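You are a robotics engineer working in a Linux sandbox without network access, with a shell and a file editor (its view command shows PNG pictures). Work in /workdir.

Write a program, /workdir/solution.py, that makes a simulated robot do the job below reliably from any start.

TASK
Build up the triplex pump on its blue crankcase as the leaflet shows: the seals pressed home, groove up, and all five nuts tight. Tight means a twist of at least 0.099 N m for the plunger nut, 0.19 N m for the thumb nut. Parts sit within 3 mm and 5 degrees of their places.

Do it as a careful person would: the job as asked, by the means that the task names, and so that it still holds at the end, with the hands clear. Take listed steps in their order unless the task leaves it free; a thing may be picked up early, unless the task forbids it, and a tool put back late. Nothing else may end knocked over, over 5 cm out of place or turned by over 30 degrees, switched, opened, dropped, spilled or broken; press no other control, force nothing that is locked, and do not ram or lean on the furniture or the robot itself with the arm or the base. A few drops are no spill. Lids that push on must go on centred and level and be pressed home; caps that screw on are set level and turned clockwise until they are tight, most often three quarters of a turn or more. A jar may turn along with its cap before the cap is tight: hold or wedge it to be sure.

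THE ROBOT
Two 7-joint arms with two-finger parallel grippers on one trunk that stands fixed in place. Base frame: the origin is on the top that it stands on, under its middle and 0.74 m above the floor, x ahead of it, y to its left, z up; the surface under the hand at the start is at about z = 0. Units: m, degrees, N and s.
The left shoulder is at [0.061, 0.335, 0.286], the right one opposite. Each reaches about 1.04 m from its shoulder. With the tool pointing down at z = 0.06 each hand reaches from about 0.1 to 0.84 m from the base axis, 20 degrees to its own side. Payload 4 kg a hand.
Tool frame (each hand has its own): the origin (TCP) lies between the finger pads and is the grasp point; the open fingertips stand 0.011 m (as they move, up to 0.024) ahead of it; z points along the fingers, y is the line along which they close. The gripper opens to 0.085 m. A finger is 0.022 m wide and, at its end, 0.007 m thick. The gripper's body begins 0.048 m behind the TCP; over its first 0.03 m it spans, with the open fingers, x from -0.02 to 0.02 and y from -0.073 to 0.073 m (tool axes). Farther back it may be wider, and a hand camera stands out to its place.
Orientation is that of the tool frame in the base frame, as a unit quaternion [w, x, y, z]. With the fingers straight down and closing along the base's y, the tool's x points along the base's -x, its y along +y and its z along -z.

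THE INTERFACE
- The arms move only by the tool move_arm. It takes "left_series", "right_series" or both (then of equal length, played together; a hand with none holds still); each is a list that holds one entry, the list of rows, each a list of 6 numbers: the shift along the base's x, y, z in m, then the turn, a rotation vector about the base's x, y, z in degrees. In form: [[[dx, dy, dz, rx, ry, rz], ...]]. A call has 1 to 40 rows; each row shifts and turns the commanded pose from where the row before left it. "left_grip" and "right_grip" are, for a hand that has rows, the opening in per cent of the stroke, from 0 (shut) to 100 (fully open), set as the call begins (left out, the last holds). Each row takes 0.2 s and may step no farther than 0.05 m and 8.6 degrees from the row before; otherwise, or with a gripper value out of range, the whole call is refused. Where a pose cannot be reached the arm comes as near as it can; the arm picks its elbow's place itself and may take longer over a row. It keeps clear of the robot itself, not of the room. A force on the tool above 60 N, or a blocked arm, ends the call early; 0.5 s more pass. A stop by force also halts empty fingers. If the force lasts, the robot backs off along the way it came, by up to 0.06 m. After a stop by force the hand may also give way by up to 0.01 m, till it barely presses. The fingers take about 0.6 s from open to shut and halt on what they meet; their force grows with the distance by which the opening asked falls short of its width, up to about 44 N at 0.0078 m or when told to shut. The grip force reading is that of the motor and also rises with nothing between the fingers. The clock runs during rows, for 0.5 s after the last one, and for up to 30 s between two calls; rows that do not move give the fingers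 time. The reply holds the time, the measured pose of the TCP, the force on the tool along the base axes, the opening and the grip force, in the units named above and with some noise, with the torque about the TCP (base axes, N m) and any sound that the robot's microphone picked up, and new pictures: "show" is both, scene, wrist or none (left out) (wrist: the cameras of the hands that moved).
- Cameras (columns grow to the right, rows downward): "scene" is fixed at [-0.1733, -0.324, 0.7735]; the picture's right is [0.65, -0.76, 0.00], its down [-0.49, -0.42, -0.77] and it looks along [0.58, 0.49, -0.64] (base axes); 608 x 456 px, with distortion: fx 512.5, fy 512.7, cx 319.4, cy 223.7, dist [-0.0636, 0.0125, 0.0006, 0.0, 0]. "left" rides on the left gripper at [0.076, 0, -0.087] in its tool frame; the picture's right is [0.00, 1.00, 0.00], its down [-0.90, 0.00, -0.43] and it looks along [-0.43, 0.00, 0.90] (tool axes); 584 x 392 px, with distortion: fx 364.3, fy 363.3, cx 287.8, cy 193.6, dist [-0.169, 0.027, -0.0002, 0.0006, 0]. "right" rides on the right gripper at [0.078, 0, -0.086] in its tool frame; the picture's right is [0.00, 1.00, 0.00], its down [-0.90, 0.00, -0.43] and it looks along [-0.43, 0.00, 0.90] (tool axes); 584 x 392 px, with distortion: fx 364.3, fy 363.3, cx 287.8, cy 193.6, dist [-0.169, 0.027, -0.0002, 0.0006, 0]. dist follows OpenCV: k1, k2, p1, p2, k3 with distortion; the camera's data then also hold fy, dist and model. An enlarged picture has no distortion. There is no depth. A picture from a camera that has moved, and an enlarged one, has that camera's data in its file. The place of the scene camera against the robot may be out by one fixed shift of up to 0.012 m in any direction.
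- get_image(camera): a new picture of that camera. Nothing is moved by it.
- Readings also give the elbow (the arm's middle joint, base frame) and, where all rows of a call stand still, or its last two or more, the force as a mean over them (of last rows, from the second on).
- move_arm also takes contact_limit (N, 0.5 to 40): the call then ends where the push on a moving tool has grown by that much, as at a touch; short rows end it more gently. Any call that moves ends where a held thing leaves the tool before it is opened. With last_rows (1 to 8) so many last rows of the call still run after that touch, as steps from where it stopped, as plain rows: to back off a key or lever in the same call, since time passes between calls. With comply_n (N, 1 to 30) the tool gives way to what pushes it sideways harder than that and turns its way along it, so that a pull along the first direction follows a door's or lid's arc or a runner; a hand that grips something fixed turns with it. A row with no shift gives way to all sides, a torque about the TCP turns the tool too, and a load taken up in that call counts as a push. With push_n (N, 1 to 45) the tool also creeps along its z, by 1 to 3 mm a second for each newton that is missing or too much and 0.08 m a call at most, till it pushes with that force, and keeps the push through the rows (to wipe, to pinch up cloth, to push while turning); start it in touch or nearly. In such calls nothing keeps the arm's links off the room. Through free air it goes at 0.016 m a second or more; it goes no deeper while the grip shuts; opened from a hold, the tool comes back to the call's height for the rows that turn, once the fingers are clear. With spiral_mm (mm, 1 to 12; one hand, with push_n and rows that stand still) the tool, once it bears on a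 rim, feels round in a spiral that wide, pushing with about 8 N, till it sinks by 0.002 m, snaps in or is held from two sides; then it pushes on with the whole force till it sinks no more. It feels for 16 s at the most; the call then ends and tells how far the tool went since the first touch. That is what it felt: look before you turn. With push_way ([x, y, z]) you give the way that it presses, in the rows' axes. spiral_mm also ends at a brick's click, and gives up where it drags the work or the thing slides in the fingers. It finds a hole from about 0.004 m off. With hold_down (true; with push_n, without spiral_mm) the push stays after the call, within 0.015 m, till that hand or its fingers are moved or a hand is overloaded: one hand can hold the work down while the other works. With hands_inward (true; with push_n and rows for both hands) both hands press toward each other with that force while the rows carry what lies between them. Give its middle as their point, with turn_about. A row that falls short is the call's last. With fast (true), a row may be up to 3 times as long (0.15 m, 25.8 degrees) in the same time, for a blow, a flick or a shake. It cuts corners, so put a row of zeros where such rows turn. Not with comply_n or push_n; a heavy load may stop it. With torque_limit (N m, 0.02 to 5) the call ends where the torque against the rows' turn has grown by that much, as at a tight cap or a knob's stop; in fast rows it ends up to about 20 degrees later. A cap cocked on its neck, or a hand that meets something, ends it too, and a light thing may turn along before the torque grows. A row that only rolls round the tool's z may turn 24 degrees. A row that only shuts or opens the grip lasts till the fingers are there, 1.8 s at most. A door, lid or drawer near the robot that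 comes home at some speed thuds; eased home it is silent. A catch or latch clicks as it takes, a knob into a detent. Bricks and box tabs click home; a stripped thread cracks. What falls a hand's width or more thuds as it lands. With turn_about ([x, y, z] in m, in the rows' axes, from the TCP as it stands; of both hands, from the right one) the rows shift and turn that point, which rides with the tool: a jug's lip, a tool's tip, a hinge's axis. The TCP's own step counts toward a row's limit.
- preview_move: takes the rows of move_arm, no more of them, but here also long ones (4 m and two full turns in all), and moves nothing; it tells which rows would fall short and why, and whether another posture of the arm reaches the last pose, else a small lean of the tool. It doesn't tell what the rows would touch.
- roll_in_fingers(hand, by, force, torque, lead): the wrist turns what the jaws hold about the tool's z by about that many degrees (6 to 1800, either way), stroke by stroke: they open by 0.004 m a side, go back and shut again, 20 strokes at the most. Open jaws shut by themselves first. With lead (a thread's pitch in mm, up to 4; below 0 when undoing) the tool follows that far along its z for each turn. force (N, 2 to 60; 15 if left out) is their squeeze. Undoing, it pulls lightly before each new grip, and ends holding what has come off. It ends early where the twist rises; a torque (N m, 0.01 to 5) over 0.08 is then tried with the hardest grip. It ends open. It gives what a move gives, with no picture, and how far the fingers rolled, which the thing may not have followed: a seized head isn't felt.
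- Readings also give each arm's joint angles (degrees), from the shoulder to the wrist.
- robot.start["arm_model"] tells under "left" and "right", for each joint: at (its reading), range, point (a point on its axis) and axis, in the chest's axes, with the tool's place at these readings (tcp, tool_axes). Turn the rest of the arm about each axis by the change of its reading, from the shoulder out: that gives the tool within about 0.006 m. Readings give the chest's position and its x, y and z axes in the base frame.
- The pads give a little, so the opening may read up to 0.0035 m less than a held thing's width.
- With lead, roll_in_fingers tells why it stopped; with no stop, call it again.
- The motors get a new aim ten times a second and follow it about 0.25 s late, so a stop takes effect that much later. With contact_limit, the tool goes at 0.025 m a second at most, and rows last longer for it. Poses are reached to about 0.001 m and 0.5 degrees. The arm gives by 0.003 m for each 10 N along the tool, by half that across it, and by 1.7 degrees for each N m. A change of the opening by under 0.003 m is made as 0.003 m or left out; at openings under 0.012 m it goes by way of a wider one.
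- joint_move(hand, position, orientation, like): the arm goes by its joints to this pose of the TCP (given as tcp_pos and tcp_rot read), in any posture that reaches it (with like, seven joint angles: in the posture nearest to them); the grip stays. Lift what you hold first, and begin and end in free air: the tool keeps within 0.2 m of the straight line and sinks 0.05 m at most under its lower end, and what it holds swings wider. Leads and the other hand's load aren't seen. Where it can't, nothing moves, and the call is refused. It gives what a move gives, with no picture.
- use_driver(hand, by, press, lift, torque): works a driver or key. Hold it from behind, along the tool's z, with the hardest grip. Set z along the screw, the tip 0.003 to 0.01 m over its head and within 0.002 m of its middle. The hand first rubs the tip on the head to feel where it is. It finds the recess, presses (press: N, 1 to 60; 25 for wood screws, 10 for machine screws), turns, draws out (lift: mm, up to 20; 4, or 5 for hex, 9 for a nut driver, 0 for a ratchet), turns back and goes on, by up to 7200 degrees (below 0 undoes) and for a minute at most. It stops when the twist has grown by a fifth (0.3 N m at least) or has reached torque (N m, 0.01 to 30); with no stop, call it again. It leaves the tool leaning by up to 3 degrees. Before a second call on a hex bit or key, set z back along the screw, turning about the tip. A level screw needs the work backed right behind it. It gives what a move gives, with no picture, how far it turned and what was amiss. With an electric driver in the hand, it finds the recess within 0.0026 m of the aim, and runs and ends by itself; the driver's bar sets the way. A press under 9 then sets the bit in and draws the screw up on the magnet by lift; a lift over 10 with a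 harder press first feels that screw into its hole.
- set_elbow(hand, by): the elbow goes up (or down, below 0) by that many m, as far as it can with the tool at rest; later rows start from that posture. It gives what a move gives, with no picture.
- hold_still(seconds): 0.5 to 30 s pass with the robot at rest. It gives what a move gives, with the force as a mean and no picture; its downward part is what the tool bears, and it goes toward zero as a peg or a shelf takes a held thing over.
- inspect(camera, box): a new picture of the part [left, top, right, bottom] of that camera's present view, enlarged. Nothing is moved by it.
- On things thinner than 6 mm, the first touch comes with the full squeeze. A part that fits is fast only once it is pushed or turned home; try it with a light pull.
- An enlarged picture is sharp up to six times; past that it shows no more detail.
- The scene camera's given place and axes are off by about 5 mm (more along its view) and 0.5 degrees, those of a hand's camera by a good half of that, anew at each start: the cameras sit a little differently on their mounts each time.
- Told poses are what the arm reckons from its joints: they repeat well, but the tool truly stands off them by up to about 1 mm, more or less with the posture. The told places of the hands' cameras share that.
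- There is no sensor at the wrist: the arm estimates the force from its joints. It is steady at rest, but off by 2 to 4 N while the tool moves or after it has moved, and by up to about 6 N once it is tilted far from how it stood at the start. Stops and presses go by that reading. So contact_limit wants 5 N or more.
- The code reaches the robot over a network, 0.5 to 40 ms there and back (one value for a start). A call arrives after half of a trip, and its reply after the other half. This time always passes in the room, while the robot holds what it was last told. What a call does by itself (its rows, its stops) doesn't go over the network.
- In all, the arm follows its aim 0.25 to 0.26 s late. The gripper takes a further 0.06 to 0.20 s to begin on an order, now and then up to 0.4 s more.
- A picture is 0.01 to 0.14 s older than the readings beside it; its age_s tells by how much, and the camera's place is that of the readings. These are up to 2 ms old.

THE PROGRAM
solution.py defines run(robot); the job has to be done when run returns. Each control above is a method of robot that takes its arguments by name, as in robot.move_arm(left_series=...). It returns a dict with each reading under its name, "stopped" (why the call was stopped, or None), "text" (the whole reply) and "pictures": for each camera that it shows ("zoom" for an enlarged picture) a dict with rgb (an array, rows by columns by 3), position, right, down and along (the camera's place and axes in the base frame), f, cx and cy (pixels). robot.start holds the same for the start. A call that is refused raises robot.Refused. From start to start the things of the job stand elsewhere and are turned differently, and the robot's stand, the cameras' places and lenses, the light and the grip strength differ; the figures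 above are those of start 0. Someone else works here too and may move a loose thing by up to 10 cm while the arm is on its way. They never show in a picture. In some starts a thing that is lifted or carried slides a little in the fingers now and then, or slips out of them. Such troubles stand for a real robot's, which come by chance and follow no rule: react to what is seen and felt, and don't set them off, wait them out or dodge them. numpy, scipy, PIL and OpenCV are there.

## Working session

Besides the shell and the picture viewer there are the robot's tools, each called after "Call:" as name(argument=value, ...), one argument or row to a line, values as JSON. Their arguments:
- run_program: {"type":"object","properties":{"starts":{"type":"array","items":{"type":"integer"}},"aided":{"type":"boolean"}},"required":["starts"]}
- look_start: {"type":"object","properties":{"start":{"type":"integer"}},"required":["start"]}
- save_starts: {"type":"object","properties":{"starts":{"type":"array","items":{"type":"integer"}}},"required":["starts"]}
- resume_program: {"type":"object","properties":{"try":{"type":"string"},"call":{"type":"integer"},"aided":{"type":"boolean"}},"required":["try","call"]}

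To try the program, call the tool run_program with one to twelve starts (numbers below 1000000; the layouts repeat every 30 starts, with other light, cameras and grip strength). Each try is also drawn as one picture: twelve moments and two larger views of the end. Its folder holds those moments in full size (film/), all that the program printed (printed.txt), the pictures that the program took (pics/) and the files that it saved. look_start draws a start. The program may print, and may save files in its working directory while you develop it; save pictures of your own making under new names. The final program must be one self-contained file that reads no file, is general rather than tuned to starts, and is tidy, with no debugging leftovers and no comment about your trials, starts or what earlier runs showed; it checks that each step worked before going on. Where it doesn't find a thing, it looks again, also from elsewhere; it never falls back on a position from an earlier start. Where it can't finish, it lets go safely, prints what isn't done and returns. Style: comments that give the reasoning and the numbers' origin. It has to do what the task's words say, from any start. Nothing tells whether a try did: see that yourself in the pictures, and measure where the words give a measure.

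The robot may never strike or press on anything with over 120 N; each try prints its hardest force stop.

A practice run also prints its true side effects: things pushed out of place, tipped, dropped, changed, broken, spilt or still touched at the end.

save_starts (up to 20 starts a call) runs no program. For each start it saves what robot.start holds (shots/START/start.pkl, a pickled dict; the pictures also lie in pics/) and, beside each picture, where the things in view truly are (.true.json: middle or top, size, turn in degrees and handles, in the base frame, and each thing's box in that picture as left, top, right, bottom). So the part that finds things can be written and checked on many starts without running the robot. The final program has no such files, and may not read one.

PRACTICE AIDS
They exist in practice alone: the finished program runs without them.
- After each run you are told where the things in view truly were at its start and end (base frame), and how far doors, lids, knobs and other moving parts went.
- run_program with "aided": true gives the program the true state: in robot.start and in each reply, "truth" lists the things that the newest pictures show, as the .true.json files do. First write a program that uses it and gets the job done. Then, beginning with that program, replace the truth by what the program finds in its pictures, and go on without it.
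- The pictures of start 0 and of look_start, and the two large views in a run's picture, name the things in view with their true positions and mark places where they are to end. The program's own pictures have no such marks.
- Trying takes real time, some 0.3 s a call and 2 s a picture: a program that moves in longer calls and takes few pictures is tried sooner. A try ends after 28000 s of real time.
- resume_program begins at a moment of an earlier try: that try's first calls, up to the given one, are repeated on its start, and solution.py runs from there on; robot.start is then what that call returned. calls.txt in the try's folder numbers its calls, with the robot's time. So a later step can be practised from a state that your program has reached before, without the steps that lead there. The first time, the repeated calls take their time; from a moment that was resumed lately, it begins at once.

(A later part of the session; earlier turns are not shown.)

```bash
cd /workdir && cat src/70_work.py
```

```text
# ---------------------------------------------------------------------------------------------
# Work on the bench: looking round, picking up, setting down

# Middles of views that cover the bench, in the crankcase frame.
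SURVEY = ((-0.3, -0.1), (-0.3, 0.17), (0.0, 0.2), (0.3, 0.17), (0.3, -0.1), (0.0, -0.1))
LOOK_Z = 0.165                    # height of the empty hand's TCP over the crankcase
CLOSE_Z = 0.14                    # and for a close look at the bench


class Worker:
    """The arm nearer to the crankcase does the job. The other is parked pointing up, and comes
    down only to pass on a part that the first cannot get at."""

    def __init__(self, robot):
        self.robot, self.hold = robot, None
        self.set_case(rough_crankcase([View(picture) for picture in robot.start["pictures"].values()])[0])
        near, far = sorted(SHOULDERS, key=lambda side: np.linalg.norm(SHOULDERS[side] - self.case.p))
        self.main, self.spare = Arm(robot, near), Arm(robot, far)
        self.arm = self.main

    def set_case(self, case):
        """The crankcase is the same from both sides; its y is taken to point to the robot's side."""
        self.case = case if case.from_base(up(0))[1] > 0 else Frame(case.p, case.yaw + 180)
        self.bench = Bench(self.case)

    def park(self, arm):
        """Up there the hand is clear of the wall and of all that the other arm does."""
        shoulder = SHOULDERS[arm.side]
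        way = bearing(self.case.to_base([0, 0.15 if arm is self.spare else -0.05, 0]) - shoulder)
        arm.draw_in()
        arm.swing(Pose(shoulder + about("z", way) @ [0.42, 0, 0.70], way + 180, -105))

    def change_to(self, arm):
        if arm is not self.arm:
            self.unwind()
            self.park(self.arm)
            self.arm = arm
            arm.swing(arm.home(self.case.p))
        if not arm.mount.any():
            views = [self.view_of(self.case.p + up(0.05), 0.22, arm.pose.yaw + turn) for turn in (-50, 50)]
            _, arm.mount, _ = calibrate([view for view in views if view], self.case, 0.0005)

    def way_to(self, pose, opening, points):
        boxes = self.hold.boxes() if self.hold else hand_boxes(opening or self.arm.opening)
        legs = route(self.arm.side, self.arm.pose, pose, boxes, self.bench.obstacles() if points is None else points)
        return legs and [pose for leg in legs for pose in leg + leg[-1:]]

    def unwind(self):
        """Goes home and sets the elbow upright."""
        arm, home = self.arm, self.arm.home(self.case.p)
        way = self.way_to(home, None, None)
        if way is None:
            arm.draw_in()
        elif arm.follow(way):
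            raise Trouble(f"the hand met something on its way up: {arm.reply['stopped']}")
        with suppress(Trouble):                   # a wound-up arm still works, with less reach
            arm.swing(home)

    def go(self, pose, opening=None, points=None):
        """Takes the hand to a pose, and waits till it stands still. False if there is no clear way."""
        arm = self.arm
        for retry in (False, True):
            way = self.way_to(pose, opening, points)
            if way and (retry or arm.wound_up()):
                self.unwind()
                way = self.way_to(pose, opening, points)
            if way is None:
                return False
            if arm.follow(way, opening):
                raise Trouble(f"the hand met something on its way: {arm.reply['stopped']}")
            if arm.arrived():
                return True
            print('SHORT', arm.p - pose.p)
            arm.resume()
        return False

    def view_of(self, point, height, yaw=None):
        """A picture of a point from a height, as steep as can be and from near `yaw` if that is
        given. An upright upper arm is shunned, since the joints below and above it then wind up."""
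        arm, options = self.arm, []
        points = self.bench.obstacles()
        for turn in range(0, 360, 15):
            for lean in range(-50, 21, 10):
                pose = Pose.viewing(point, turn, lean, 0.0)
                sight = pose.R @ about("y", -CAMERA_SLANT)[:, 2]
                pose = pose.moved(sight * (height - pose.p[2]) / sight[2])
                if in_reach(arm.side, pose):
                    detour = 0.7 * len(arc(arm.side, arm.pose, pose)) if yaw is None else 0.4 * abs(wrap(turn - yaw))
                    options.append((abs(lean + CAMERA_SLANT) + detour + max(0, 10 - posture(arm.side, pose)[1]), pose))
        clear = (pose for _, pose in sorted(options, key=lambda option: option[0])
                 if clearance(pose, hand_boxes(STROKE), points) > 0.022)
        return arm.look() if any(self.go(pose, STROKE, points) for pose in islice(clear, 8)) else None

    def find_crankcase(self):
        """Finds it anew from straight above, then from four sides to calibrate the camera."""
        arm = self.arm
        arm.draw_in()
        ring = [Pose.viewing(self.case.p + up(0.05), yaw, 0, 0.27) for yaw in range(0, 360, 5)]
        ring = [pose for pose in ring if in_reach(arm.side, pose) and in_reach(arm.side, pose.at_height(OVER_ALL))]
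        ring.sort(key=lambda pose: posture(arm.side, pose)[6], reverse=arm.read("joint angles")[6] > 0)
        arm.swing(ring[0].at_height(OVER_ALL))
        views = [arm.look()]
        case, score = rough_crankcase(views)
        self.set_case(case)
        for k in np.linspace(0, len(ring) - 1, 4).astype(int):
            if self.go(Pose.viewing(self.case.p + up(0.05), ring[k].yaw, 0, 0.27), STROKE, self.bench.fixed):
                views.append(arm.look())
        case, arm.mount, share = calibrate(views, self.case, 0.02)
        print('case', score, case.p, case.yaw, arm.mount * 1000, share)
        self.set_case(case)
        for view in views:
            view.set_mount(arm.mount)
            self.bench.observe(view)

    def survey(self):
        for x, y in SURVEY:
            view = self.view_of(self.case.to_base([x, y, 0]), OVER_ALL)
            if view:
                self.bench.observe(view)

    def examine(self, guess):
        """Takes a close look at what the hand is over. Returns the part that it is, or None."""
        arm, bench = self.arm, self.bench
        view = arm.look()
        bench.observe(view)
        guess = next((part for part in bench.of_kind(guess.kind) if gap(guess, part.place) < 0.004), guess)
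        part = identify(arm.look_closely(view, guess.centre, 0.1 if guess.kind is MANIFOLD else 0.04), guess)
        bench.remove(guess)
        if part:
            bench.add(part)
        else:
            bench.mistakes.append(guess)
        return part

    def search(self, kind, count, places, yaw=None):
        """Looks at one place after another until `count` loose parts of a kind are known."""
        def done():
            return sum(part.score > SURE_PART for part in self.bench.of_kind(kind)) >= count

        for place in places:
            view = self.view_of(place, OVER_ALL, yaw)
            if view is None:
                continue
            strays = self.bench.strays(view, self.bench.observe(view), kind)
            for stray in [stray for stray in strays if gap(stray, place) < 0.2][:3]:
                if not done() and self.view_of(stray.place + up(kind.radius), CLOSE_Z):
                    print('stray', stray.place, stray.score)
                    self.examine(stray)
            if done():
                return True
        return False

    def choices(self, arm, parts):
        """Ways for an arm to grip any of these parts, the best first."""
        options = [(cost + 3 * (1 - self.bench.credit(part)), part, pose) for part in parts
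                   for cost, pose in grips(arm.side, part, self.bench.obstacles(part))]
        return [option[1:] for option in sorted(options, key=lambda option: option[0])]

    def approach(self, kind):
        """Brings the open hand over a loose part of that kind; returns the part and the pose to grip it in."""
        for arm in (self.main, self.spare):
            choices = self.choices(arm, self.bench.of_kind(kind))
            if choices:
                self.change_to(arm)
            for part, pose in choices[:30]:
                if self.go(hover_pose(pose), open_width(kind)):
                    return part, pose
        raise Trouble(f"no {kind.name} is found where it can be gripped")

    def pick(self, kind):
        """Grips and lifts a loose part of that kind. Where the close look shows it otherwise than
        was thought, the grip is planned anew."""
        for _ in range(4):
            guess, planned = self.approach(kind)
            part = self.examine(guess)
            if part is None:
                raise Trouble(f"the {kind.name} is not where it was seen")
            turn = wrap(part.yaw - planned.yaw, 180) if kind is MANIFOLD or part.tip == LYING else 0.0
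            pose = grip_pose(part, planned.yaw + turn, planned.lean)
            if (part.tip == guess.tip and Hold.of(part, pose).relays() <= Hold.of(guess, planned).relays()
                    and room_to_grip(self.arm.side, part, pose, self.bench.obstacles(part)) > 0.002):
                print('pick', kind.name, part.place, part.tip, round(part.yaw), 'pose', pose.yaw, pose.lean)
                self.grip(part, pose)
                self.arm.rise(self.arm.p[2] + 0.04, step=0.015)
                return
        raise Trouble(f"the {kind.name} lies where it cannot be gripped")

    def grip(self, part, pose):
        arm = self.arm
        if arm.sink(pose, 10, 0.005) and arm.p[2] > pose.p[2] + 0.002:
            raise Trouble(f"the fingers met something on their way to the {part.kind.name}")
        arm.set_jaws(0.0)
        self.bench.remove(part)
        self.hold = Hold.of(part, Pose.nearest_to(arm.p, arm.R))
        if not self.holding():
            raise Trouble(f"the fingers did not close on the {part.kind.name}")

    def holding(self):
        return self.hold is not None and abs(self.arm.read("width") - 2 * self.hold.kind.radius) < 0.0025

    def measure_hold(self):
        """A part may have slid in the fingers since it was gripped."""
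        hold, arm = self.hold, self.arm
        if not self.holding():
            raise Trouble(f"the {hold.kind.name} slipped from the fingers")
        close = arm.look_closely(arm.look(), arm.p + arm.R @ hold.centre, 0.1 if hold.kind is MANIFOLD else 0.03)
        seen, share = hold.measured(close, arm)
        print('hold', hold.kind.name, hold.centre * 1000, round(hold.lean, 1), 'slid', (seen.centre - hold.centre) * 1000, round(seen.lean - hold.lean, 1), 'share', round(share, 2))
        if share > 0.35:
            self.hold = seen

    def free_spots(self, kind):
        """Places on the bench in the reach of both arms concerned: near and roomy ones first."""
        points, places = self.bench.obstacles(), self.case.to_base(slab((-0.6, 0.6), (-0.3, 0.33), (0, 0), 0.03))
        main, other = (np.linalg.norm((places - SHOULDERS[arm.side])[:, :2], axis=1) for arm in (self.main, self.arm))
        room = cKDTree(points[points[:, 2] < 0.15, :2]).query(places[:, :2])[0] - (0.09 if kind is MANIFOLD else kind.radius)
        cost = np.linalg.norm(places - self.arm.p, axis=1) - 8 * np.minimum(room, 0.05)
        return [places[k] for k in np.argsort(cost) if 0.28 < main[k] < 0.67 and other[k] < 0.7 and room[k] > 0.015]

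    def ways_to_set_down(self):
        """The part as it would rest, and the pose that leaves it so: first wherever the main arm
        then has a grip on it that is a step ahead, and last where it has none."""
        arm, hold, points, poorer = self.arm, self.hold, self.bench.obstacles(), []
        lean, tip = hold.setting_down()
        for place in self.free_spots(hold.kind):
            for yaw in arm.pose.yaw + np.array(sorted(range(-160, 181, 20), key=abs)):
                part = Part(hold.kind, place, yaw + 180 * (tip < 0), abs(tip))
                pose = hold.pose_for(part.centre, yaw, lean)
                pose = pose.moved(up(max(0.0, -corner_height(pose, hold.kind))))
                if room_to_grip(arm.side, part, pose, points) > 0.012 and clearance(pose, hold.boxes(), points) > 0.012:
                    relays = min((Hold.of(part, grip).relays() for _, grip in grips(self.main.side, part, points)), default=9)
                    if relays <= part.tip // 90:
                        yield part, pose
                        break
                    poorer.append((relays, part, pose))
                    if part.tip != LYING and hold.kind is not MANIFOLD:
                        break
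        yield from (way[1:] for way in sorted(poorer, key=lambda way: way[0]))

    def set_aside(self):
        """Sets the part in the hand down on a free spot of the bench, by touch."""
        arm = self.arm
        for part, pose in islice(self.ways_to_set_down(), 20):
            if self.go(pose.moved(up(0.04))):
                break
        else:
            raise Trouble(f"there is no room to set the {self.hold.kind.name} down")
        arm.follow(straight(arm.pose, pose.moved(up(0.015)), 0.01))
        arm.sink(pose.moved(up(-0.012)), 6, 0.0015)
        print('set down', part.place, part.tip, round(part.yaw), 'lean', pose.lean, (arm.p - pose.p) * 1000)
        self.let_go()
        self.bench.add(part)
        arm.rise(arm.p[2] + 0.05, step=0.02)

    def let_go(self):
        kind, self.hold = self.hold.kind, None
        self.arm.set_jaws(open_width(kind))
```

```bash
cd /workdir && cat src/60_arm.py src/65_grip.py
```

```text
# ---------------------------------------------------------------------------------------------
# Moving an arm

ROW_SHIFT, ROW_TURN, ROWS_A_CALL = 0.045, 8.0, 40         # a little under the interface's limits
OVER_ALL = 0.31                   # TCP height that clears the leaflet, the tallest thing on the bench
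WAY_HEIGHTS = (0.13, 0.19, 0.25, OVER_ALL)
WAY_MARGIN = 0.02                 # the arm follows late, and so cuts its curves by about half of this


def arc(side, start, end):
    """Poses, about a row apart, that lead round the shoulder from one pose to another. The yaw
    goes the way that does not pass the wrist's end stop, where the camera looks outward."""
    def polar(pose):
        out = pose.p - SHOULDERS[side]
        return np.array([bearing(out), np.hypot(*out[:2]), out[2], (pose.yaw - bearing(out)) % 360, pose.lean])

    first, change = polar(start), polar(end) - polar(start)
    length = np.hypot(np.radians(change[0]) * (first[1] + max(change[1], 0)), np.hypot(*change[1:3]))
    turn = np.hypot(change[0] + change[3], change[4])
    count = int(max(length / ROW_SHIFT, turn / ROW_TURN, abs(change[0]) / ROW_TURN)) + 1
    return [Pose(SHOULDERS[side] + about("z", way) @ [radius, 0, height], way + yaw, lean)
            for way, radius, height, yaw, lean in first + np.linspace(0, 1, count + 1)[1:, None] * change]


def straight(start, end, step=ROW_SHIFT):
    yaw, lean = wrap(end.yaw - start.yaw), end.lean - start.lean
    count = int(max(np.linalg.norm(end.p - start.p) / step, np.hypot(yaw, lean) / ROW_TURN)) + 1
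    return [Pose(start.p + k * (end.p - start.p), start.yaw + k * yaw, start.lean + k * lean)
            for k in np.linspace(0, 1, count + 1)[1:]]


def route(side, start, goal, boxes, points):
    """Legs of a way between two poses that is in reach and keeps clear, or None. It goes up,
    across and down: as low as it can, and by a detour round the shoulder, with the tool upright,
    only if it must."""
    def room(pose):
        return clearance(pose, boxes, points)

    def detour(pose, radius):
        out = (pose.p - SHOULDERS[side]) * [1, 1, 0]
        return Pose(pose.p - out + radius * unit(out), pose.yaw)

    def passable(leg, margin):
        return all(in_reach(side, pose, 1.0) and room(pose) >= margin for pose in leg)

    rising, sinking = (min(WAY_MARGIN, 0.6 * room(pose)) for pose in (start, goal))
    for radius in (None, 0.34, 0.45, 0.28, 0.56):
        for height in WAY_HEIGHTS:
            first, last = (pose.at_height(max(height, pose.p[2])) for pose in (start, goal))
            stops = [first, last] if radius is None else [first, detour(first, radius), detour(last, radius), last]
            legs = [straight(start, first), *(arc(side, a, b) for a, b in zip(stops, stops[1:])), straight(last, goal)]
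            across = min(WAY_MARGIN, 0.8 * room(first), 0.8 * room(last))
            if across > 0.006 and all(map(passable, legs, [rising, *[across] * (len(legs) - 2), sinking])):
                return legs
    return None


class Arm:
    def __init__(self, robot, side):
        self.robot, self.side = robot, side
        self.mount, self.opening, self.heard = np.zeros(6), STROKE, set()
        self.take(robot.start)
        self.resume()

    def take(self, reply):
        self.reply = reply
        self.heard.update(re.findall(r"\w+", str(reply.get("heard", ""))))
        w, x, y, z = self.read("tcp_rot")
        self.p, self.R = np.array(self.read("tcp_pos")), Rotation.from_quat([x, y, z, w]).as_matrix()

    def read(self, name):
        return self.reply[f"{self.side}_{name}"]

    def resume(self):
        """Rows count from the commanded pose, which a stop or a built-in move leaves at the hand."""
        self.aim_p, self.aim_R = self.p, self.R
        self.pose = Pose.nearest_to(self.p, self.R)

    def follow(self, poses, opening=None, **options):
        """Goes through the poses, one to a row. Returns why it stopped early, or None."""
        if opening is not None:
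            self.opening = opening
            options[f"{self.side}_grip"] = float(np.clip(100 * opening / STROKE, 0, 100))
        for first in range(0, len(poses), ROWS_A_CALL):
            rows = []
            for pose in poses[first:first + ROWS_A_CALL]:
                rows.append([float(v) for v in (*(pose.p - self.aim_p), *turn_between(self.aim_R, pose.R))])
                self.pose, self.aim_p, self.aim_R = pose, pose.p, pose.R
            self.take(self.robot.move_arm(**{f"{self.side}_series": [rows]}, **options))
            if self.reply["stopped"]:
                self.resume()
                if "left the tool" in self.reply["stopped"]:
                    raise Trouble("the part slipped from the fingers")
                return self.reply["stopped"]
        return None

    def arrived(self):
        return (np.linalg.norm(self.p - self.pose.p) < 0.004
                and np.linalg.norm(turn_between(self.R, self.pose.R)) < 2)

    def swing(self, pose):
        """Goes by the joints, which also sets the elbow straight up."""
        x, y, z, w = Rotation.from_matrix(pose.R).as_quat()
        try:
            self.take(self.robot.joint_move(hand=self.side, position=pose.p.tolist(), orientation=[w, x, y, z],
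                                            like=posture(self.side, pose).tolist()))
        except self.robot.Refused as refusal:
            raise Trouble(f"the {self.side} arm finds no way: {refusal}")
        self.pose, self.aim_p, self.aim_R = pose, pose.p, pose.R
        if not self.arrived():
            self.resume()
            raise Trouble(f"the {self.side} arm was held up: {self.reply['stopped']}")

    def wound_up(self):
        """Turning the tool swings the elbow sideways and may flip the wrist, while the reach is
        reckoned with the elbow upright and the wrist bent down."""
        angles = self.read("joint angles")
        return abs(angles[2]) > 55 or angles[5] < 0

    def rise(self, height, opening=None, step=ROW_SHIFT):
        return self.follow(straight(self.pose, self.pose.at_height(max(height, self.pose.p[2])), step), opening)

    def sink(self, pose, force, step):
        """Goes over a pose, then down to it until the tool meets that force. True if it did."""
        above = pose.at_height(self.pose.p[2])
        return bool(self.follow(straight(self.pose, above) + [above] + straight(above, pose, step), contact_limit=force))

    def set_jaws(self, opening):
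        self.follow([self.pose], opening)

    def home(self, toward):
        """A pose high over the bench from which a move by the joints, which may sink, is safe."""
        out = unit((toward - SHOULDERS[self.side]) * [1, 1, 0])
        return Pose(SHOULDERS[self.side] * [1, 1, 0] + 0.38 * out + up(0.36), bearing(-out))

    def draw_in(self):
        """Rises and comes back from wherever the hand is."""
        self.rise(0.33)
        self.follow(straight(self.pose, Pose(self.home(self.p).p, self.pose.yaw)))

    def look(self):
        view = View(self.robot.get_image(camera=self.side)["pictures"][self.side], self.mount)
        hide_hand(view, self.p, self.R, self.read("width"))
        return view

    def look_closely(self, view, point, radius):
        """An enlarged picture of the ball round a point that `view` has just shown."""
        return View(self.robot.inspect(camera=self.side, box=view.box_around(point, radius))["pictures"]["zoom"], self.mount)


# ---------------------------------------------------------------------------------------------
# Gripping a part

PAD = 0.011                       # half the width of a finger
FLOOR_GAP = 0.002                 # the fingertips stay this far above the bench
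# Leaning further, the camera or the wrist would come within 0.02 m of the bench. The two leans
# are a quarter turn apart: gripped at one and set down at the other, a lying part stands up.
LEAN_BACK, LEAN_FORTH = -55, 35
TRUE_ENOUGH = 4                   # a part that leans less than this in the fingers can go on its seat


def open_width(kind):
    """Jaws that pass a part with 8 mm on each side."""
    return 2 * kind.radius + 0.016


def corner_height(pose, kind):
    """Height of the lowest corner of the fingertips, closed on a part."""
    return pose.p[2] + pose.R[2, 2] * fingertip(2 * kind.radius) - PAD * abs(pose.R[2, 0])


def grip_pose(part, yaw, lean):
    """The pads touch a part along two lines beside its axis. A leaning fingertip has one low
    corner, which must stay off the bench both now and after a quarter turn; so the axis is laid
    `edge` from that corner, and `depth` inside the pad."""
    kind, slant = part.kind, abs(np.sin(np.radians(lean)))
    if part.tip != LYING:
        edge, depth = PAD * (1 - abs(lean) / 60), 0.0
        point = part.place + up(kind.tips if part.tip == UPRIGHT else 0.0)
    elif slant > 0.5:
        point, edge, depth = part.centre, min(0.018, (kind.radius - 0.003) / slant), 0.0012
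    else:
        point, edge, depth = part.centre, PAD, 0.005
    pose = Pose(point, yaw, lean)
    pose = pose.moved(-pose.R @ [np.sign(lean) * (PAD - edge), 0, fingertip(2 * kind.radius) - depth])
    return pose.moved(up(max(0.0, FLOOR_GAP - corner_height(pose, kind))))


def hover_pose(pose):
    """From here the camera has the whole of the part that the pose is to grip in its picture."""
    return pose.moved(up(0.07) + 0.015 * pose.R[:, 0])


class Hold:
    """How a part sits in the fingers: its middle in the tool frame, and the lean that the tool
    would need to have it upright."""

    def __init__(self, kind, centre, lean):
        self.kind, self.centre = kind, np.array(centre, float)
        self.lean = wrap(lean, 180 if kind in REVERSIBLE else 360)
        self.axes = Pose(up(0), 0, self.lean).R.T

    @staticmethod
    def of(part, pose):
        """The hold that jaws closing at a pose get; they push the part to their middle."""
        tip = part.tip if abs(wrap(pose.yaw - part.yaw)) < 90 else -part.tip
        return Hold(part.kind, (part.centre - pose.p) @ pose.R * [1, 0, 1], pose.lean + tip)

    def to_tool(self, points):
        """From the part's own frame."""
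        return (points - up(self.kind.height / 2)) @ self.axes.T + self.centre

    def to_base(self, points, arm):
        return self.to_tool(points) @ arm.R.T + arm.p

    def pose_for(self, centre, yaw, lean):
        pose = Pose(centre, yaw, lean)
        return pose.moved(-pose.R @ self.centre)

    def setting_down(self):
        """The tool's lean, and the part's tip, for setting it down as near upright as can be. A
        part let go within 10 degrees of a flat side settles on that."""
        tip = next(tip for tip in (0, 90, -90, 180) if LEAN_BACK - 10 <= wrap(self.lean - tip) <= LEAN_FORTH + 10)
        return float(np.clip(wrap(self.lean - tip), LEAN_BACK - 2, LEAN_FORTH + 2)), tip

    def relays(self):
        """How often the part has to be set down and gripped anew before it can go on its seat."""
        return 0 if abs(self.lean) < TRUE_ENOUGH else 1 + abs(self.setting_down()[1]) // 90

    def boxes(self):
        radius = self.kind.radius
        half = (STUD_XS[1] + EAR_RADIUS, 0.028) if self.kind is MANIFOLD else (radius, radius)
        corners = self.to_tool(slab((-half[0], half[0]), (-half[1], half[1]), (0, self.kind.height), step=1.0))
        low, high = corners.min(axis=0), corners.max(axis=0)
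        return np.vstack([hand_boxes(2 * radius), [low[0], high[0], -1.0, high[1], high[2]]])

    def measured(self, view, arm):
        """The hold as an enlarged picture shows it, and the share of the outline that fits."""
        eye = ((view.eye - arm.p) @ arm.R - self.centre) @ self.axes + up(self.kind.height / 2)
        outline = part_outline(self.kind, eye)

        def model(x):
            yield view, Hold(self.kind, x[:3], x[3]).to_base(outline, arm)

        expected = np.r_[self.centre, self.lean]
        shift, _ = best_shift(view, self.to_base(outline, arm), grid(0.0005, 0.008, 0.0015, 0.002) @ arm.R.T)
        start = expected + np.r_[shift @ arm.R, 0]
        x, share = fit_edges(model, start, [0.003, 0.001, 0.003, 4.0], (6, 4, 3, 2, 2, 1.5), expected)
        return Hold(self.kind, x[:3], x[3]), share


def room_to_grip(side, part, pose, points):
    """Least clearance of the open hand at a part, or 0 where the arm cannot do it."""
    boxes, hover = hand_boxes(open_width(part.kind)), hover_pose(pose)
    if not (in_reach(side, pose) and in_reach(side, hover, 0.5)):
        return 0.0
    return min(clearance(pose, boxes, points), clearance(hover, boxes, points),
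               4 * clearance(pose, boxes[2:], part_points(part)))


def grips(side, part, points):
    """Costs and poses of the ways to grip a part: best with few relays to follow, roomy, and with
    the wrist near the middle of its range."""
    points = points[np.linalg.norm(points - part.place, axis=1) < 0.5]
    yaws = part.yaw + np.array([0, 180]) if part.kind is MANIFOLD or part.tip == LYING else np.arange(0, 360, 10)
    leans = {UPRIGHT: (0, 8, -8, 16, -16, 24, -24, 32, -32, -40), LYING: (LEAN_BACK, LEAN_FORTH, 0, 16, -16),
             HEADLONG: (LEAN_BACK, LEAN_FORTH, 0, 16, -16, -32)}[part.tip]
    options = []
    for rank, lean in enumerate(leans):
        for pose in (grip_pose(part, yaw, lean) for yaw in yaws):
            cost = 1.5 * Hold.of(part, pose).relays() + rank / 10
            if all(cost < other for other, _ in options):
                room = room_to_grip(side, part, pose, points)
                if room > 0.003:
                    options.append((cost + 0.008 / min(room, 0.025) + abs(posture(side, pose)[6]) / 500, pose))
    return options
```

```bash
cd /workdir && cat src/40_parts.py src/45_shape.py
```

```text
# ---------------------------------------------------------------------------------------------
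# Finding the parts

# `face` is the radius of the top face and `bore` that of the opening in it. The fingertips go
# down to `tips` above the part's foot: low enough for a firm hold, and high enough to stay off
# what lies under the part once it is home. `section` lists the corners of half a cut along the
# axis, as radius and height in mm.
Kind = namedtuple("Kind", "name colour radius height face bore tips section")
PLUNGER = Kind("plunger", "pale", 0.009, 0.040, 0.009, 0.0053, 0.018, (
    (4.3, 1), (5.35, 0), (8.55, 0), (9.05, 0.6), (9.05, 39.4), (8.55, 40), (5.35, 40), (4.3, 39)))
PLUNGER_NUT = Kind("plunger nut", "pale", 0.008, 0.013, 0.0062, 0.0, 0.004, (
    (0, 10), (4.2, 10), (4.2, 1.1), (5.3, 0), (7.3, 0), (7.8, 0.6), (8.1, 2), (8.1, 10.3), (7.8, 11.5), (6.55, 13), (0, 13)))
RING = Kind("brass ring", "brass", 0.015, 0.010, 0.0145, 0.0105, 0.002, (
    (9.55, 1.3), (10.75, 0), (14.5, 0), (15, 0.7), (15, 9.3), (14.5, 10), (10.75, 10), (9.55, 8.7)))
SEAL = Kind("seal", "orange", 0.014, 0.009, 0.014, 0.0090, 0.002, (
    (9.3, 1.2), (10.4, 0), (13.5, 0), (14.1, 0.5), (14, 8), (13.3, 9), (11.75, 6), (10.15, 9), (9.25, 9)))
THUMB_NUT = Kind("thumb nut", "brass", 0.013, 0.014, 0.0123, 0.0045, 0.007, (
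    (4.3, 0.8), (5.15, 0), (8.5, 0), (8.5, 4), (12.55, 4), (13.2, 4.8), (13.2, 13.2), (12.6, 14), (4.65, 14), (4.2, 13.5)))
MANIFOLD = Kind("manifold", "brass", 0.021, 0.056, 0.019, 0.011, 0.025, ())
ROUND_KINDS = (PLUNGER, PLUNGER_NUT, RING, SEAL, THUMB_NUT)
REVERSIBLE = (PLUNGER, RING)      # their two ends are alike
EAR_RADIUS, EAR_BORE, EAR_TOP = 0.010, 0.0055, 0.0507     # the manifold's tubes for the studs
HEAD_RADIUS, HEAD_TOP = 0.018, 0.050                      # its three cylinder heads

SURE_PART, FAINTEST_PART = 0.75, 0.35     # parts in plain view score above the one, bits of other things below the other
UPRIGHT, LYING, HEADLONG = 0, 90, 180


class Part:
    """A part at rest, with `place` under its middle. `tip` is how far its top has tipped over
    toward `yaw`, and `score` how surely it was seen."""

    def __init__(self, kind, place, yaw=0.0, tip=UPRIGHT, score=1.0):
        self.kind, self.place, self.yaw, self.tip, self.score = kind, np.array(place, float), yaw, tip, score
        self.centre = self.place + up(kind.radius if tip == LYING else kind.height / 2)
        self.axes = about("z", yaw) @ about("y", tip)

    def moved(self, shift, turn=0.0):
        return Part(self.kind, self.place + shift, self.yaw + turn, self.tip, self.score)

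    def to_base(self, points):
        """From the part's own frame, whose origin is the middle of its foot."""
        return (points - up(self.kind.height / 2)) @ self.axes.T + self.centre

    def from_base(self, points):
        return (points - self.centre) @ self.axes + up(self.kind.height / 2)


def ramp(values, low, high):
    return np.clip((values - low) / (high - low), 0, 1)


class Materials:
    """How far each pixel of a view is bench, pale (steel, ceramic), brass or orange. Ratios of
    colours do not change in shadow, and taking them against the bench's own removes the cast."""

    def __init__(self, view):
        rgb = cv2.GaussianBlur(view.rgb.astype(np.float32), (0, 0), 0.8)
        red, self.light, blue = np.log(rgb + 3).transpose(2, 0, 1)
        to_red, to_blue = self.light - red, self.light - blue
        green = (to_red > 0) & (to_blue > 0) & (to_red + to_blue > 0.22) & (np.abs(to_red - to_blue) < 0.25)
        green &= ~view.hidden & (rgb[..., 1] > 40)
        for ratio in (to_red, to_blue):
            ratio -= np.median(ratio[green]) if green.any() else 0.17
        # Polished brass that mirrors the lamp loses its colour and shows only as very bright.
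        glare = ramp(rgb[..., 1] / np.percentile(rgb[..., 1], 99.9), 0.8, 0.9)
        foreign = ramp(np.hypot(to_red, to_blue), 0.06, 0.14) * ~view.hidden
        yellow = ramp(to_blue, 0.12, 0.3)
        self.foreign, self.bench = foreign, (1 - foreign) * ~view.hidden
        self.orange = foreign * ramp(-to_red, 0.42, 0.58)
        self.brass = (foreign - self.orange) * np.maximum(yellow, glare)
        self.pale = (foreign - self.orange) * (1 - yellow)


def rim(view, foot, radius, height, count):
    """Points round the silhouette of an upright cylinder: they lie on its foot on the side
    toward the camera, and on its top on the other."""
    toward = bearing(view.eye - foot)
    near, far = circle(0, 0, radius, count // 2, toward, 180), circle(0, height, radius, count // 2, toward + 180, 180)
    sides = flanks(view.eye - foot, 0, radius, 0, height, 1 + int(height / 0.012))
    return np.vstack([near, far, sides]) + foot


def match_round(view, materials, kind, foot):
    """Score (0 to 1) and best place near `foot` for a part standing there. Its top must have its
    colour, an even light and, if it has one, a hole; all round it there must be bench."""
    shifts = grid(0.0016, 0.008, 0.008)

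    def at(image, points):
        return sample(image, view.project(points + shifts[:, None]))

    inner, outer = (kind.bore + 0.0012, kind.face - 0.0012) if kind.bore else (0.002, kind.face - 0.001)
    top = foot + np.vstack([circle(0, kind.height, radius, 12)[:, 0] for radius in (inner, outer)])
    hole = foot + circle(0, kind.height, 0.6 * kind.bore, 8)[:, 0]
    around = rim(view, foot, kind.radius + 0.004, kind.height, 20)[:, 0]
    light = at(materials.light, top)
    free = at(materials.bench, around).mean(axis=1)
    score = (at(getattr(materials, kind.colour), top).mean(axis=1) * free) ** 2 * np.exp(-light.std(axis=1))
    if kind is SEAL:
        score *= 1 - 0.6 * at(materials.orange, hole).mean(axis=1)
    elif kind.bore:
        score *= ramp(light.mean(axis=1) - at(materials.light, hole).max(axis=1), -0.15, 0.3)
    else:                                         # any pale corner has a plain top: it must stand quite free
        score *= ramp(free, 0.7, 0.95) * ramp(light.mean(axis=1) - at(materials.light, around).mean(axis=1), -0.5, -0.15)
    return Part(kind, foot + shifts[score.argmax()], score=float(score.max()))


def match_manifold(view, materials, foot):
    """As match_round, for a manifold whose middle plug is near `foot`: three brass plugs in a
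    row, at each end a grey ear with a dark hole, and bench beyond those."""
    shifts, best = grid(0.002, 0.006, 0.006), Part(MANIFOLD, foot, score=0.0)
    plugs = np.array([circle(x, MANIFOLD.height, 0.007, 8)[:, 0] for x in ROD_XS])
    ears, holes, beyond = (np.array([circle(x, EAR_TOP, radius, 8, bearing([x, 0]), span)[:, 0] for x in STUD_XS])
                           for radius, span in ((0.0073, 360), (0.002, 360), (0.017, 240)))
    for yaw in range(0, 180, 2):
        def mean(image, points):
            return sample(image, view.project(Frame(foot, yaw).to_base(points) + shifts[:, None, None])).mean(axis=2)

        score = mean(materials.brass, plugs).min(axis=1)
        if score.max() > max(best.score, 0.3):
            score *= mean(materials.pale, ears).min(axis=1) * ramp(mean(materials.bench, beyond).mean(axis=1), 0.05, 0.4)
            score *= np.tanh((mean(materials.light, ears) - mean(materials.light, holes)).min(axis=1) / 0.6)
            if score.max() > best.score:
                best = Part(MANIFOLD, foot + shifts[score.argmax()], yaw, score=float(score.max()))
    return best


def spots(image, size):
    """Pixels at the middles of blobs about `size` pixels across."""
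    blobs = cv2.GaussianBlur(image, (0, 0), size / 3) - cv2.GaussianBlur(image, (0, 0), size)
    rows, columns = np.nonzero((blobs >= cv2.dilate(blobs, np.ones((7, 7)))) & (blobs > 0.08))
    return np.column_stack([columns, rows])


def find_parts(view, materials, kinds):
    """The parts of these kinds that a view shows standing on the bench; of rival readings, the best."""
    scale = view.scale(view.on_plane(view.centre, 0.01)[0])

    def feet(kind, size):
        pixels = spots(getattr(materials, kind.colour), size * scale)
        tops = view.on_plane(pixels, kind.height) if len(pixels) else np.zeros((0, 3))
        return tops[np.linalg.norm(tops - view.eye, axis=1) < 0.65] * [1, 1, 0]

    found = [match_round(view, materials, kind, foot) for kind in kinds if kind is not MANIFOLD
             for foot in feet(kind, 2.2 * kind.radius)]
    plugs = feet(MANIFOLD, 0.024) if MANIFOLD in kinds else []
    found += [match_manifold(view, materials, plug) for plug in plugs
              if np.sum(np.abs(np.linalg.norm(plugs - plug, axis=1) - 0.04) < 0.01) >= 2]
    parts = []
    for part in sorted(found, key=lambda part: -part.score):
        top = view.project(part.place + up(part.kind.height))
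        if part.score > FAINTEST_PART and all(
                np.linalg.norm(view.project(other.place + up(other.kind.height)) - top) > 0.016 * scale for other in parts):
            parts.append(part)
    return parts


def find_strays(view, materials, kind):
    """Blobs of a kind's colour and size with bench round them, whatever their shape."""
    size, colour = np.hypot(2 * kind.radius, kind.height), getattr(materials, kind.colour) * ~view.hidden
    strays = []
    for pixel in spots(colour, 0.9 * size * view.scale(view.on_plane(view.centre, 0.01)[0])):
        centre = view.on_plane(pixel, min(kind.radius, kind.height))[0]
        inner, outer = (pixel + circle(0, 0, radius * view.scale(centre), 24)[:, 0, :2]
                        for radius in (0.4 * min(kind.radius, kind.height), size / 2 + 0.004))
        bench, foreign = sample(materials.bench, outer).mean(), sample(materials.foreign, outer).mean()
        score = min(1.0, 1.5 * sample(colour, inner).mean()) * bench / (bench + 2 * foreign + 0.1)
        if np.linalg.norm(centre - view.eye) < 0.6:
            strays.append(Part(kind, centre * [1, 1, 0], score=float(score)))
    return strays


# ---------------------------------------------------------------------------------------------
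# A close look at a part

@lru_cache(maxsize=None)
def solid(kind):
    """A kind's half section as a picture of ten pixels to the mm. It is a little thinner than the
    part, so that its surface does not hide its own edges."""
    corners = np.round(10 * np.array(kind.section)).astype(np.int32) + [0, 10]
    return cv2.erode(cv2.fillPoly(np.zeros((430, 170), np.float32), [corners], 1), np.ones((5, 5)))


def seen_past(kind, points, eye):
    """Which of the points a round part leaves in sight of `eye`, all in the part's own frame."""
    rays = points[:, None] + unit(eye - points)[:, None] * np.arange(0.0004, 0.07, 0.0004)[:, None]
    cut = np.stack([np.hypot(rays[..., 0], rays[..., 1]), rays[..., 2] + 0.001], axis=-1)
    return sample(solid(kind), 1e4 * cut).max(axis=1) < 0.5


def part_outline(kind, eye):
    """The edges of a part that can be seen from `eye`, both in its own frame, about 1.5 mm apart."""
    if kind is MANIFOLD:
        return np.vstack([circle(x, HEAD_TOP, HEAD_RADIUS, 40) for x in ROD_XS]
                         + [circle(x, EAR_TOP, radius, 30) for x in STUD_XS for radius in (EAR_RADIUS, EAR_BORE)])
    corners = np.array(kind.section) / 1000
    wall = corners[corners[:, 0] > kind.radius - 0.0002, 1]
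    edges = np.vstack([circle(0, z, radius, int(4000 * radius)) for radius, z in corners if radius > 0]
                      + [flanks(eye, 0, kind.radius, wall.min(), wall.max(), int(np.ptp(wall) / 0.0015))])
    return edges[seen_past(kind, edges[:, 0], eye)]


def blemishes(view, part):
    """How many points of a round part's flat faces lie on edges, where there should be none."""
    corners = np.array(part.kind.section).reshape(-1, 2) / 1000
    rings = [circle(0, z, radius, int(4000 * radius) + 1)[:, 0] for (r, z), (next_r, next_z) in zip(corners, corners[1:])
             if z == next_z for radius in np.arange(min(r, next_r) + 0.0007, max(r, next_r) - 0.0006, 0.0005)]
    if not rings:
        return 0.0
    points, eye = np.vstack(rings), part.from_base(view.eye)
    pixels = view.project(part.to_base(points[seen_past(part.kind, points, eye)]))
    slopes = np.stack([sample(view.soft, pixels + step) - sample(view.soft, pixels - step) for step in np.eye(2) / 2])
    facing = ramp(abs(unit(eye)[2]), 0.3, 1.0)    # seen edge on, a face is all rim
    return float(facing * ramp(np.linalg.norm(slopes, axis=(0, 2)), FAINTEST_EDGE, 2 * FAINTEST_EDGE).sum())


# `votes` counts the points of the outline that lie on an edge, less those that do not, and
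# `share` is that over their number: from -1 to 1.
Fit = namedtuple("Fit", "votes share part")


def support(view, outline):
    """Votes and share of an outline. An edge has to run the outline's way, and points count
    for less where foreshortening crowds them."""
    pixels, normals, steps, contrast = edge_profiles(view, outline, 3)
    along = normals[:, ::-1] * [1, -1]
    crossing = np.linalg.norm(sample(view.soft, pixels + along) - sample(view.soft, pixels - along), axis=-1)
    on, beside = contrast[:, np.abs(steps) <= 1].max(axis=1), contrast.min(axis=1)
    votes = 2 * ramp(on - np.maximum(beside, crossing - FAINTEST_EDGE), 0.5 * FAINTEST_EDGE, 1.5 * FAINTEST_EDGE) - 1
    weights = np.linalg.norm(np.cross(unit(outline[:, 1] - outline[:, 0]), unit(view.eye - outline[:, 0])), axis=1)
    return float(votes @ weights), float(votes @ weights / weights.sum())


def locate(view, guesses, shifts, screens=()):
    """The best fit to an enlarged picture from some guesses at a part, which may be off by any
    of the shifts and partly behind the parts `screens`."""
    def outline_of(part):
        outline = part_outline(part.kind, part.from_base(view.eye))
        for screen in screens:
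            points = screen.from_base(part.to_base(outline[:, 0]))
            outline = outline[seen_past(screen.kind, points, screen.from_base(view.eye))]
        return outline

    def laid(part, shifts, reach):
        shift, score = best_shift(view, part.to_base(outline_of(part))[::2], shifts, reach=reach)
        return score, part.moved(shift)

    def fitted(part, reaches):
        outline = outline_of(part)
        x, _ = fit_edges(lambda x: [(view, part.moved(x[:3], x[3]).to_base(outline))],
                         np.zeros(4), [0.002, 0.002, 0.0003, 5.0], reaches)
        return part.moved(x[:3], x[3])

    fits = []
    for _, part in sorted((laid(guess, shifts, 2.0) for guess in guesses), key=lambda pair: -pair[0])[:3]:
        part = fitted(laid(fitted(part, (5, 3)), shifts / 6, 1.0)[1], (3, 2, 1.5))
        votes, share = support(view, part.to_base(outline_of(part)))
        fits.append(Fit(votes, share, part))
    return max(fits, key=lambda fit: fit.votes)


def identify(view, guess):
    """The part that an enlarged picture shows near a guess, whichever way up it is; or None. The
    way up that accounts for the most edges wins: a seal's groove, a thumb nut's collar and a
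    plunger nut's hole each add some."""
    kind, place = guess.kind, guess.place * [1, 1, 0]
    ways = [[Part(kind, place, guess.yaw)]]
    if kind is not MANIFOLD:
        ways.append([Part(kind, place, guess.yaw + turn, LYING) for turn in range(0, 180, 9)])
    if kind is not MANIFOLD and kind not in REVERSIBLE:
        ways.append([Part(kind, place, 0.0, HEADLONG)])
        ways.append([Part(kind, place, guess.yaw + turn, LYING) for turn in range(180, 360, 9)])
    fits = [locate(view, guesses, grid(0.00075, 0.012, 0.012)) for guesses in ways]
    print('identify', kind.name, *[f"{p.tip}/{wrap(p.yaw):.0f}:{v - blemishes(view, p):.0f}/{v / s if s else 999:.0f}~{blemishes(view, p):.0f}" for v, s, p in fits])
    best = max(fits, key=lambda fit: fit.votes - blemishes(view, fit.part))
    return best.part.moved(up(-best.part.place[2])) if best.share > 0.2 else None
```

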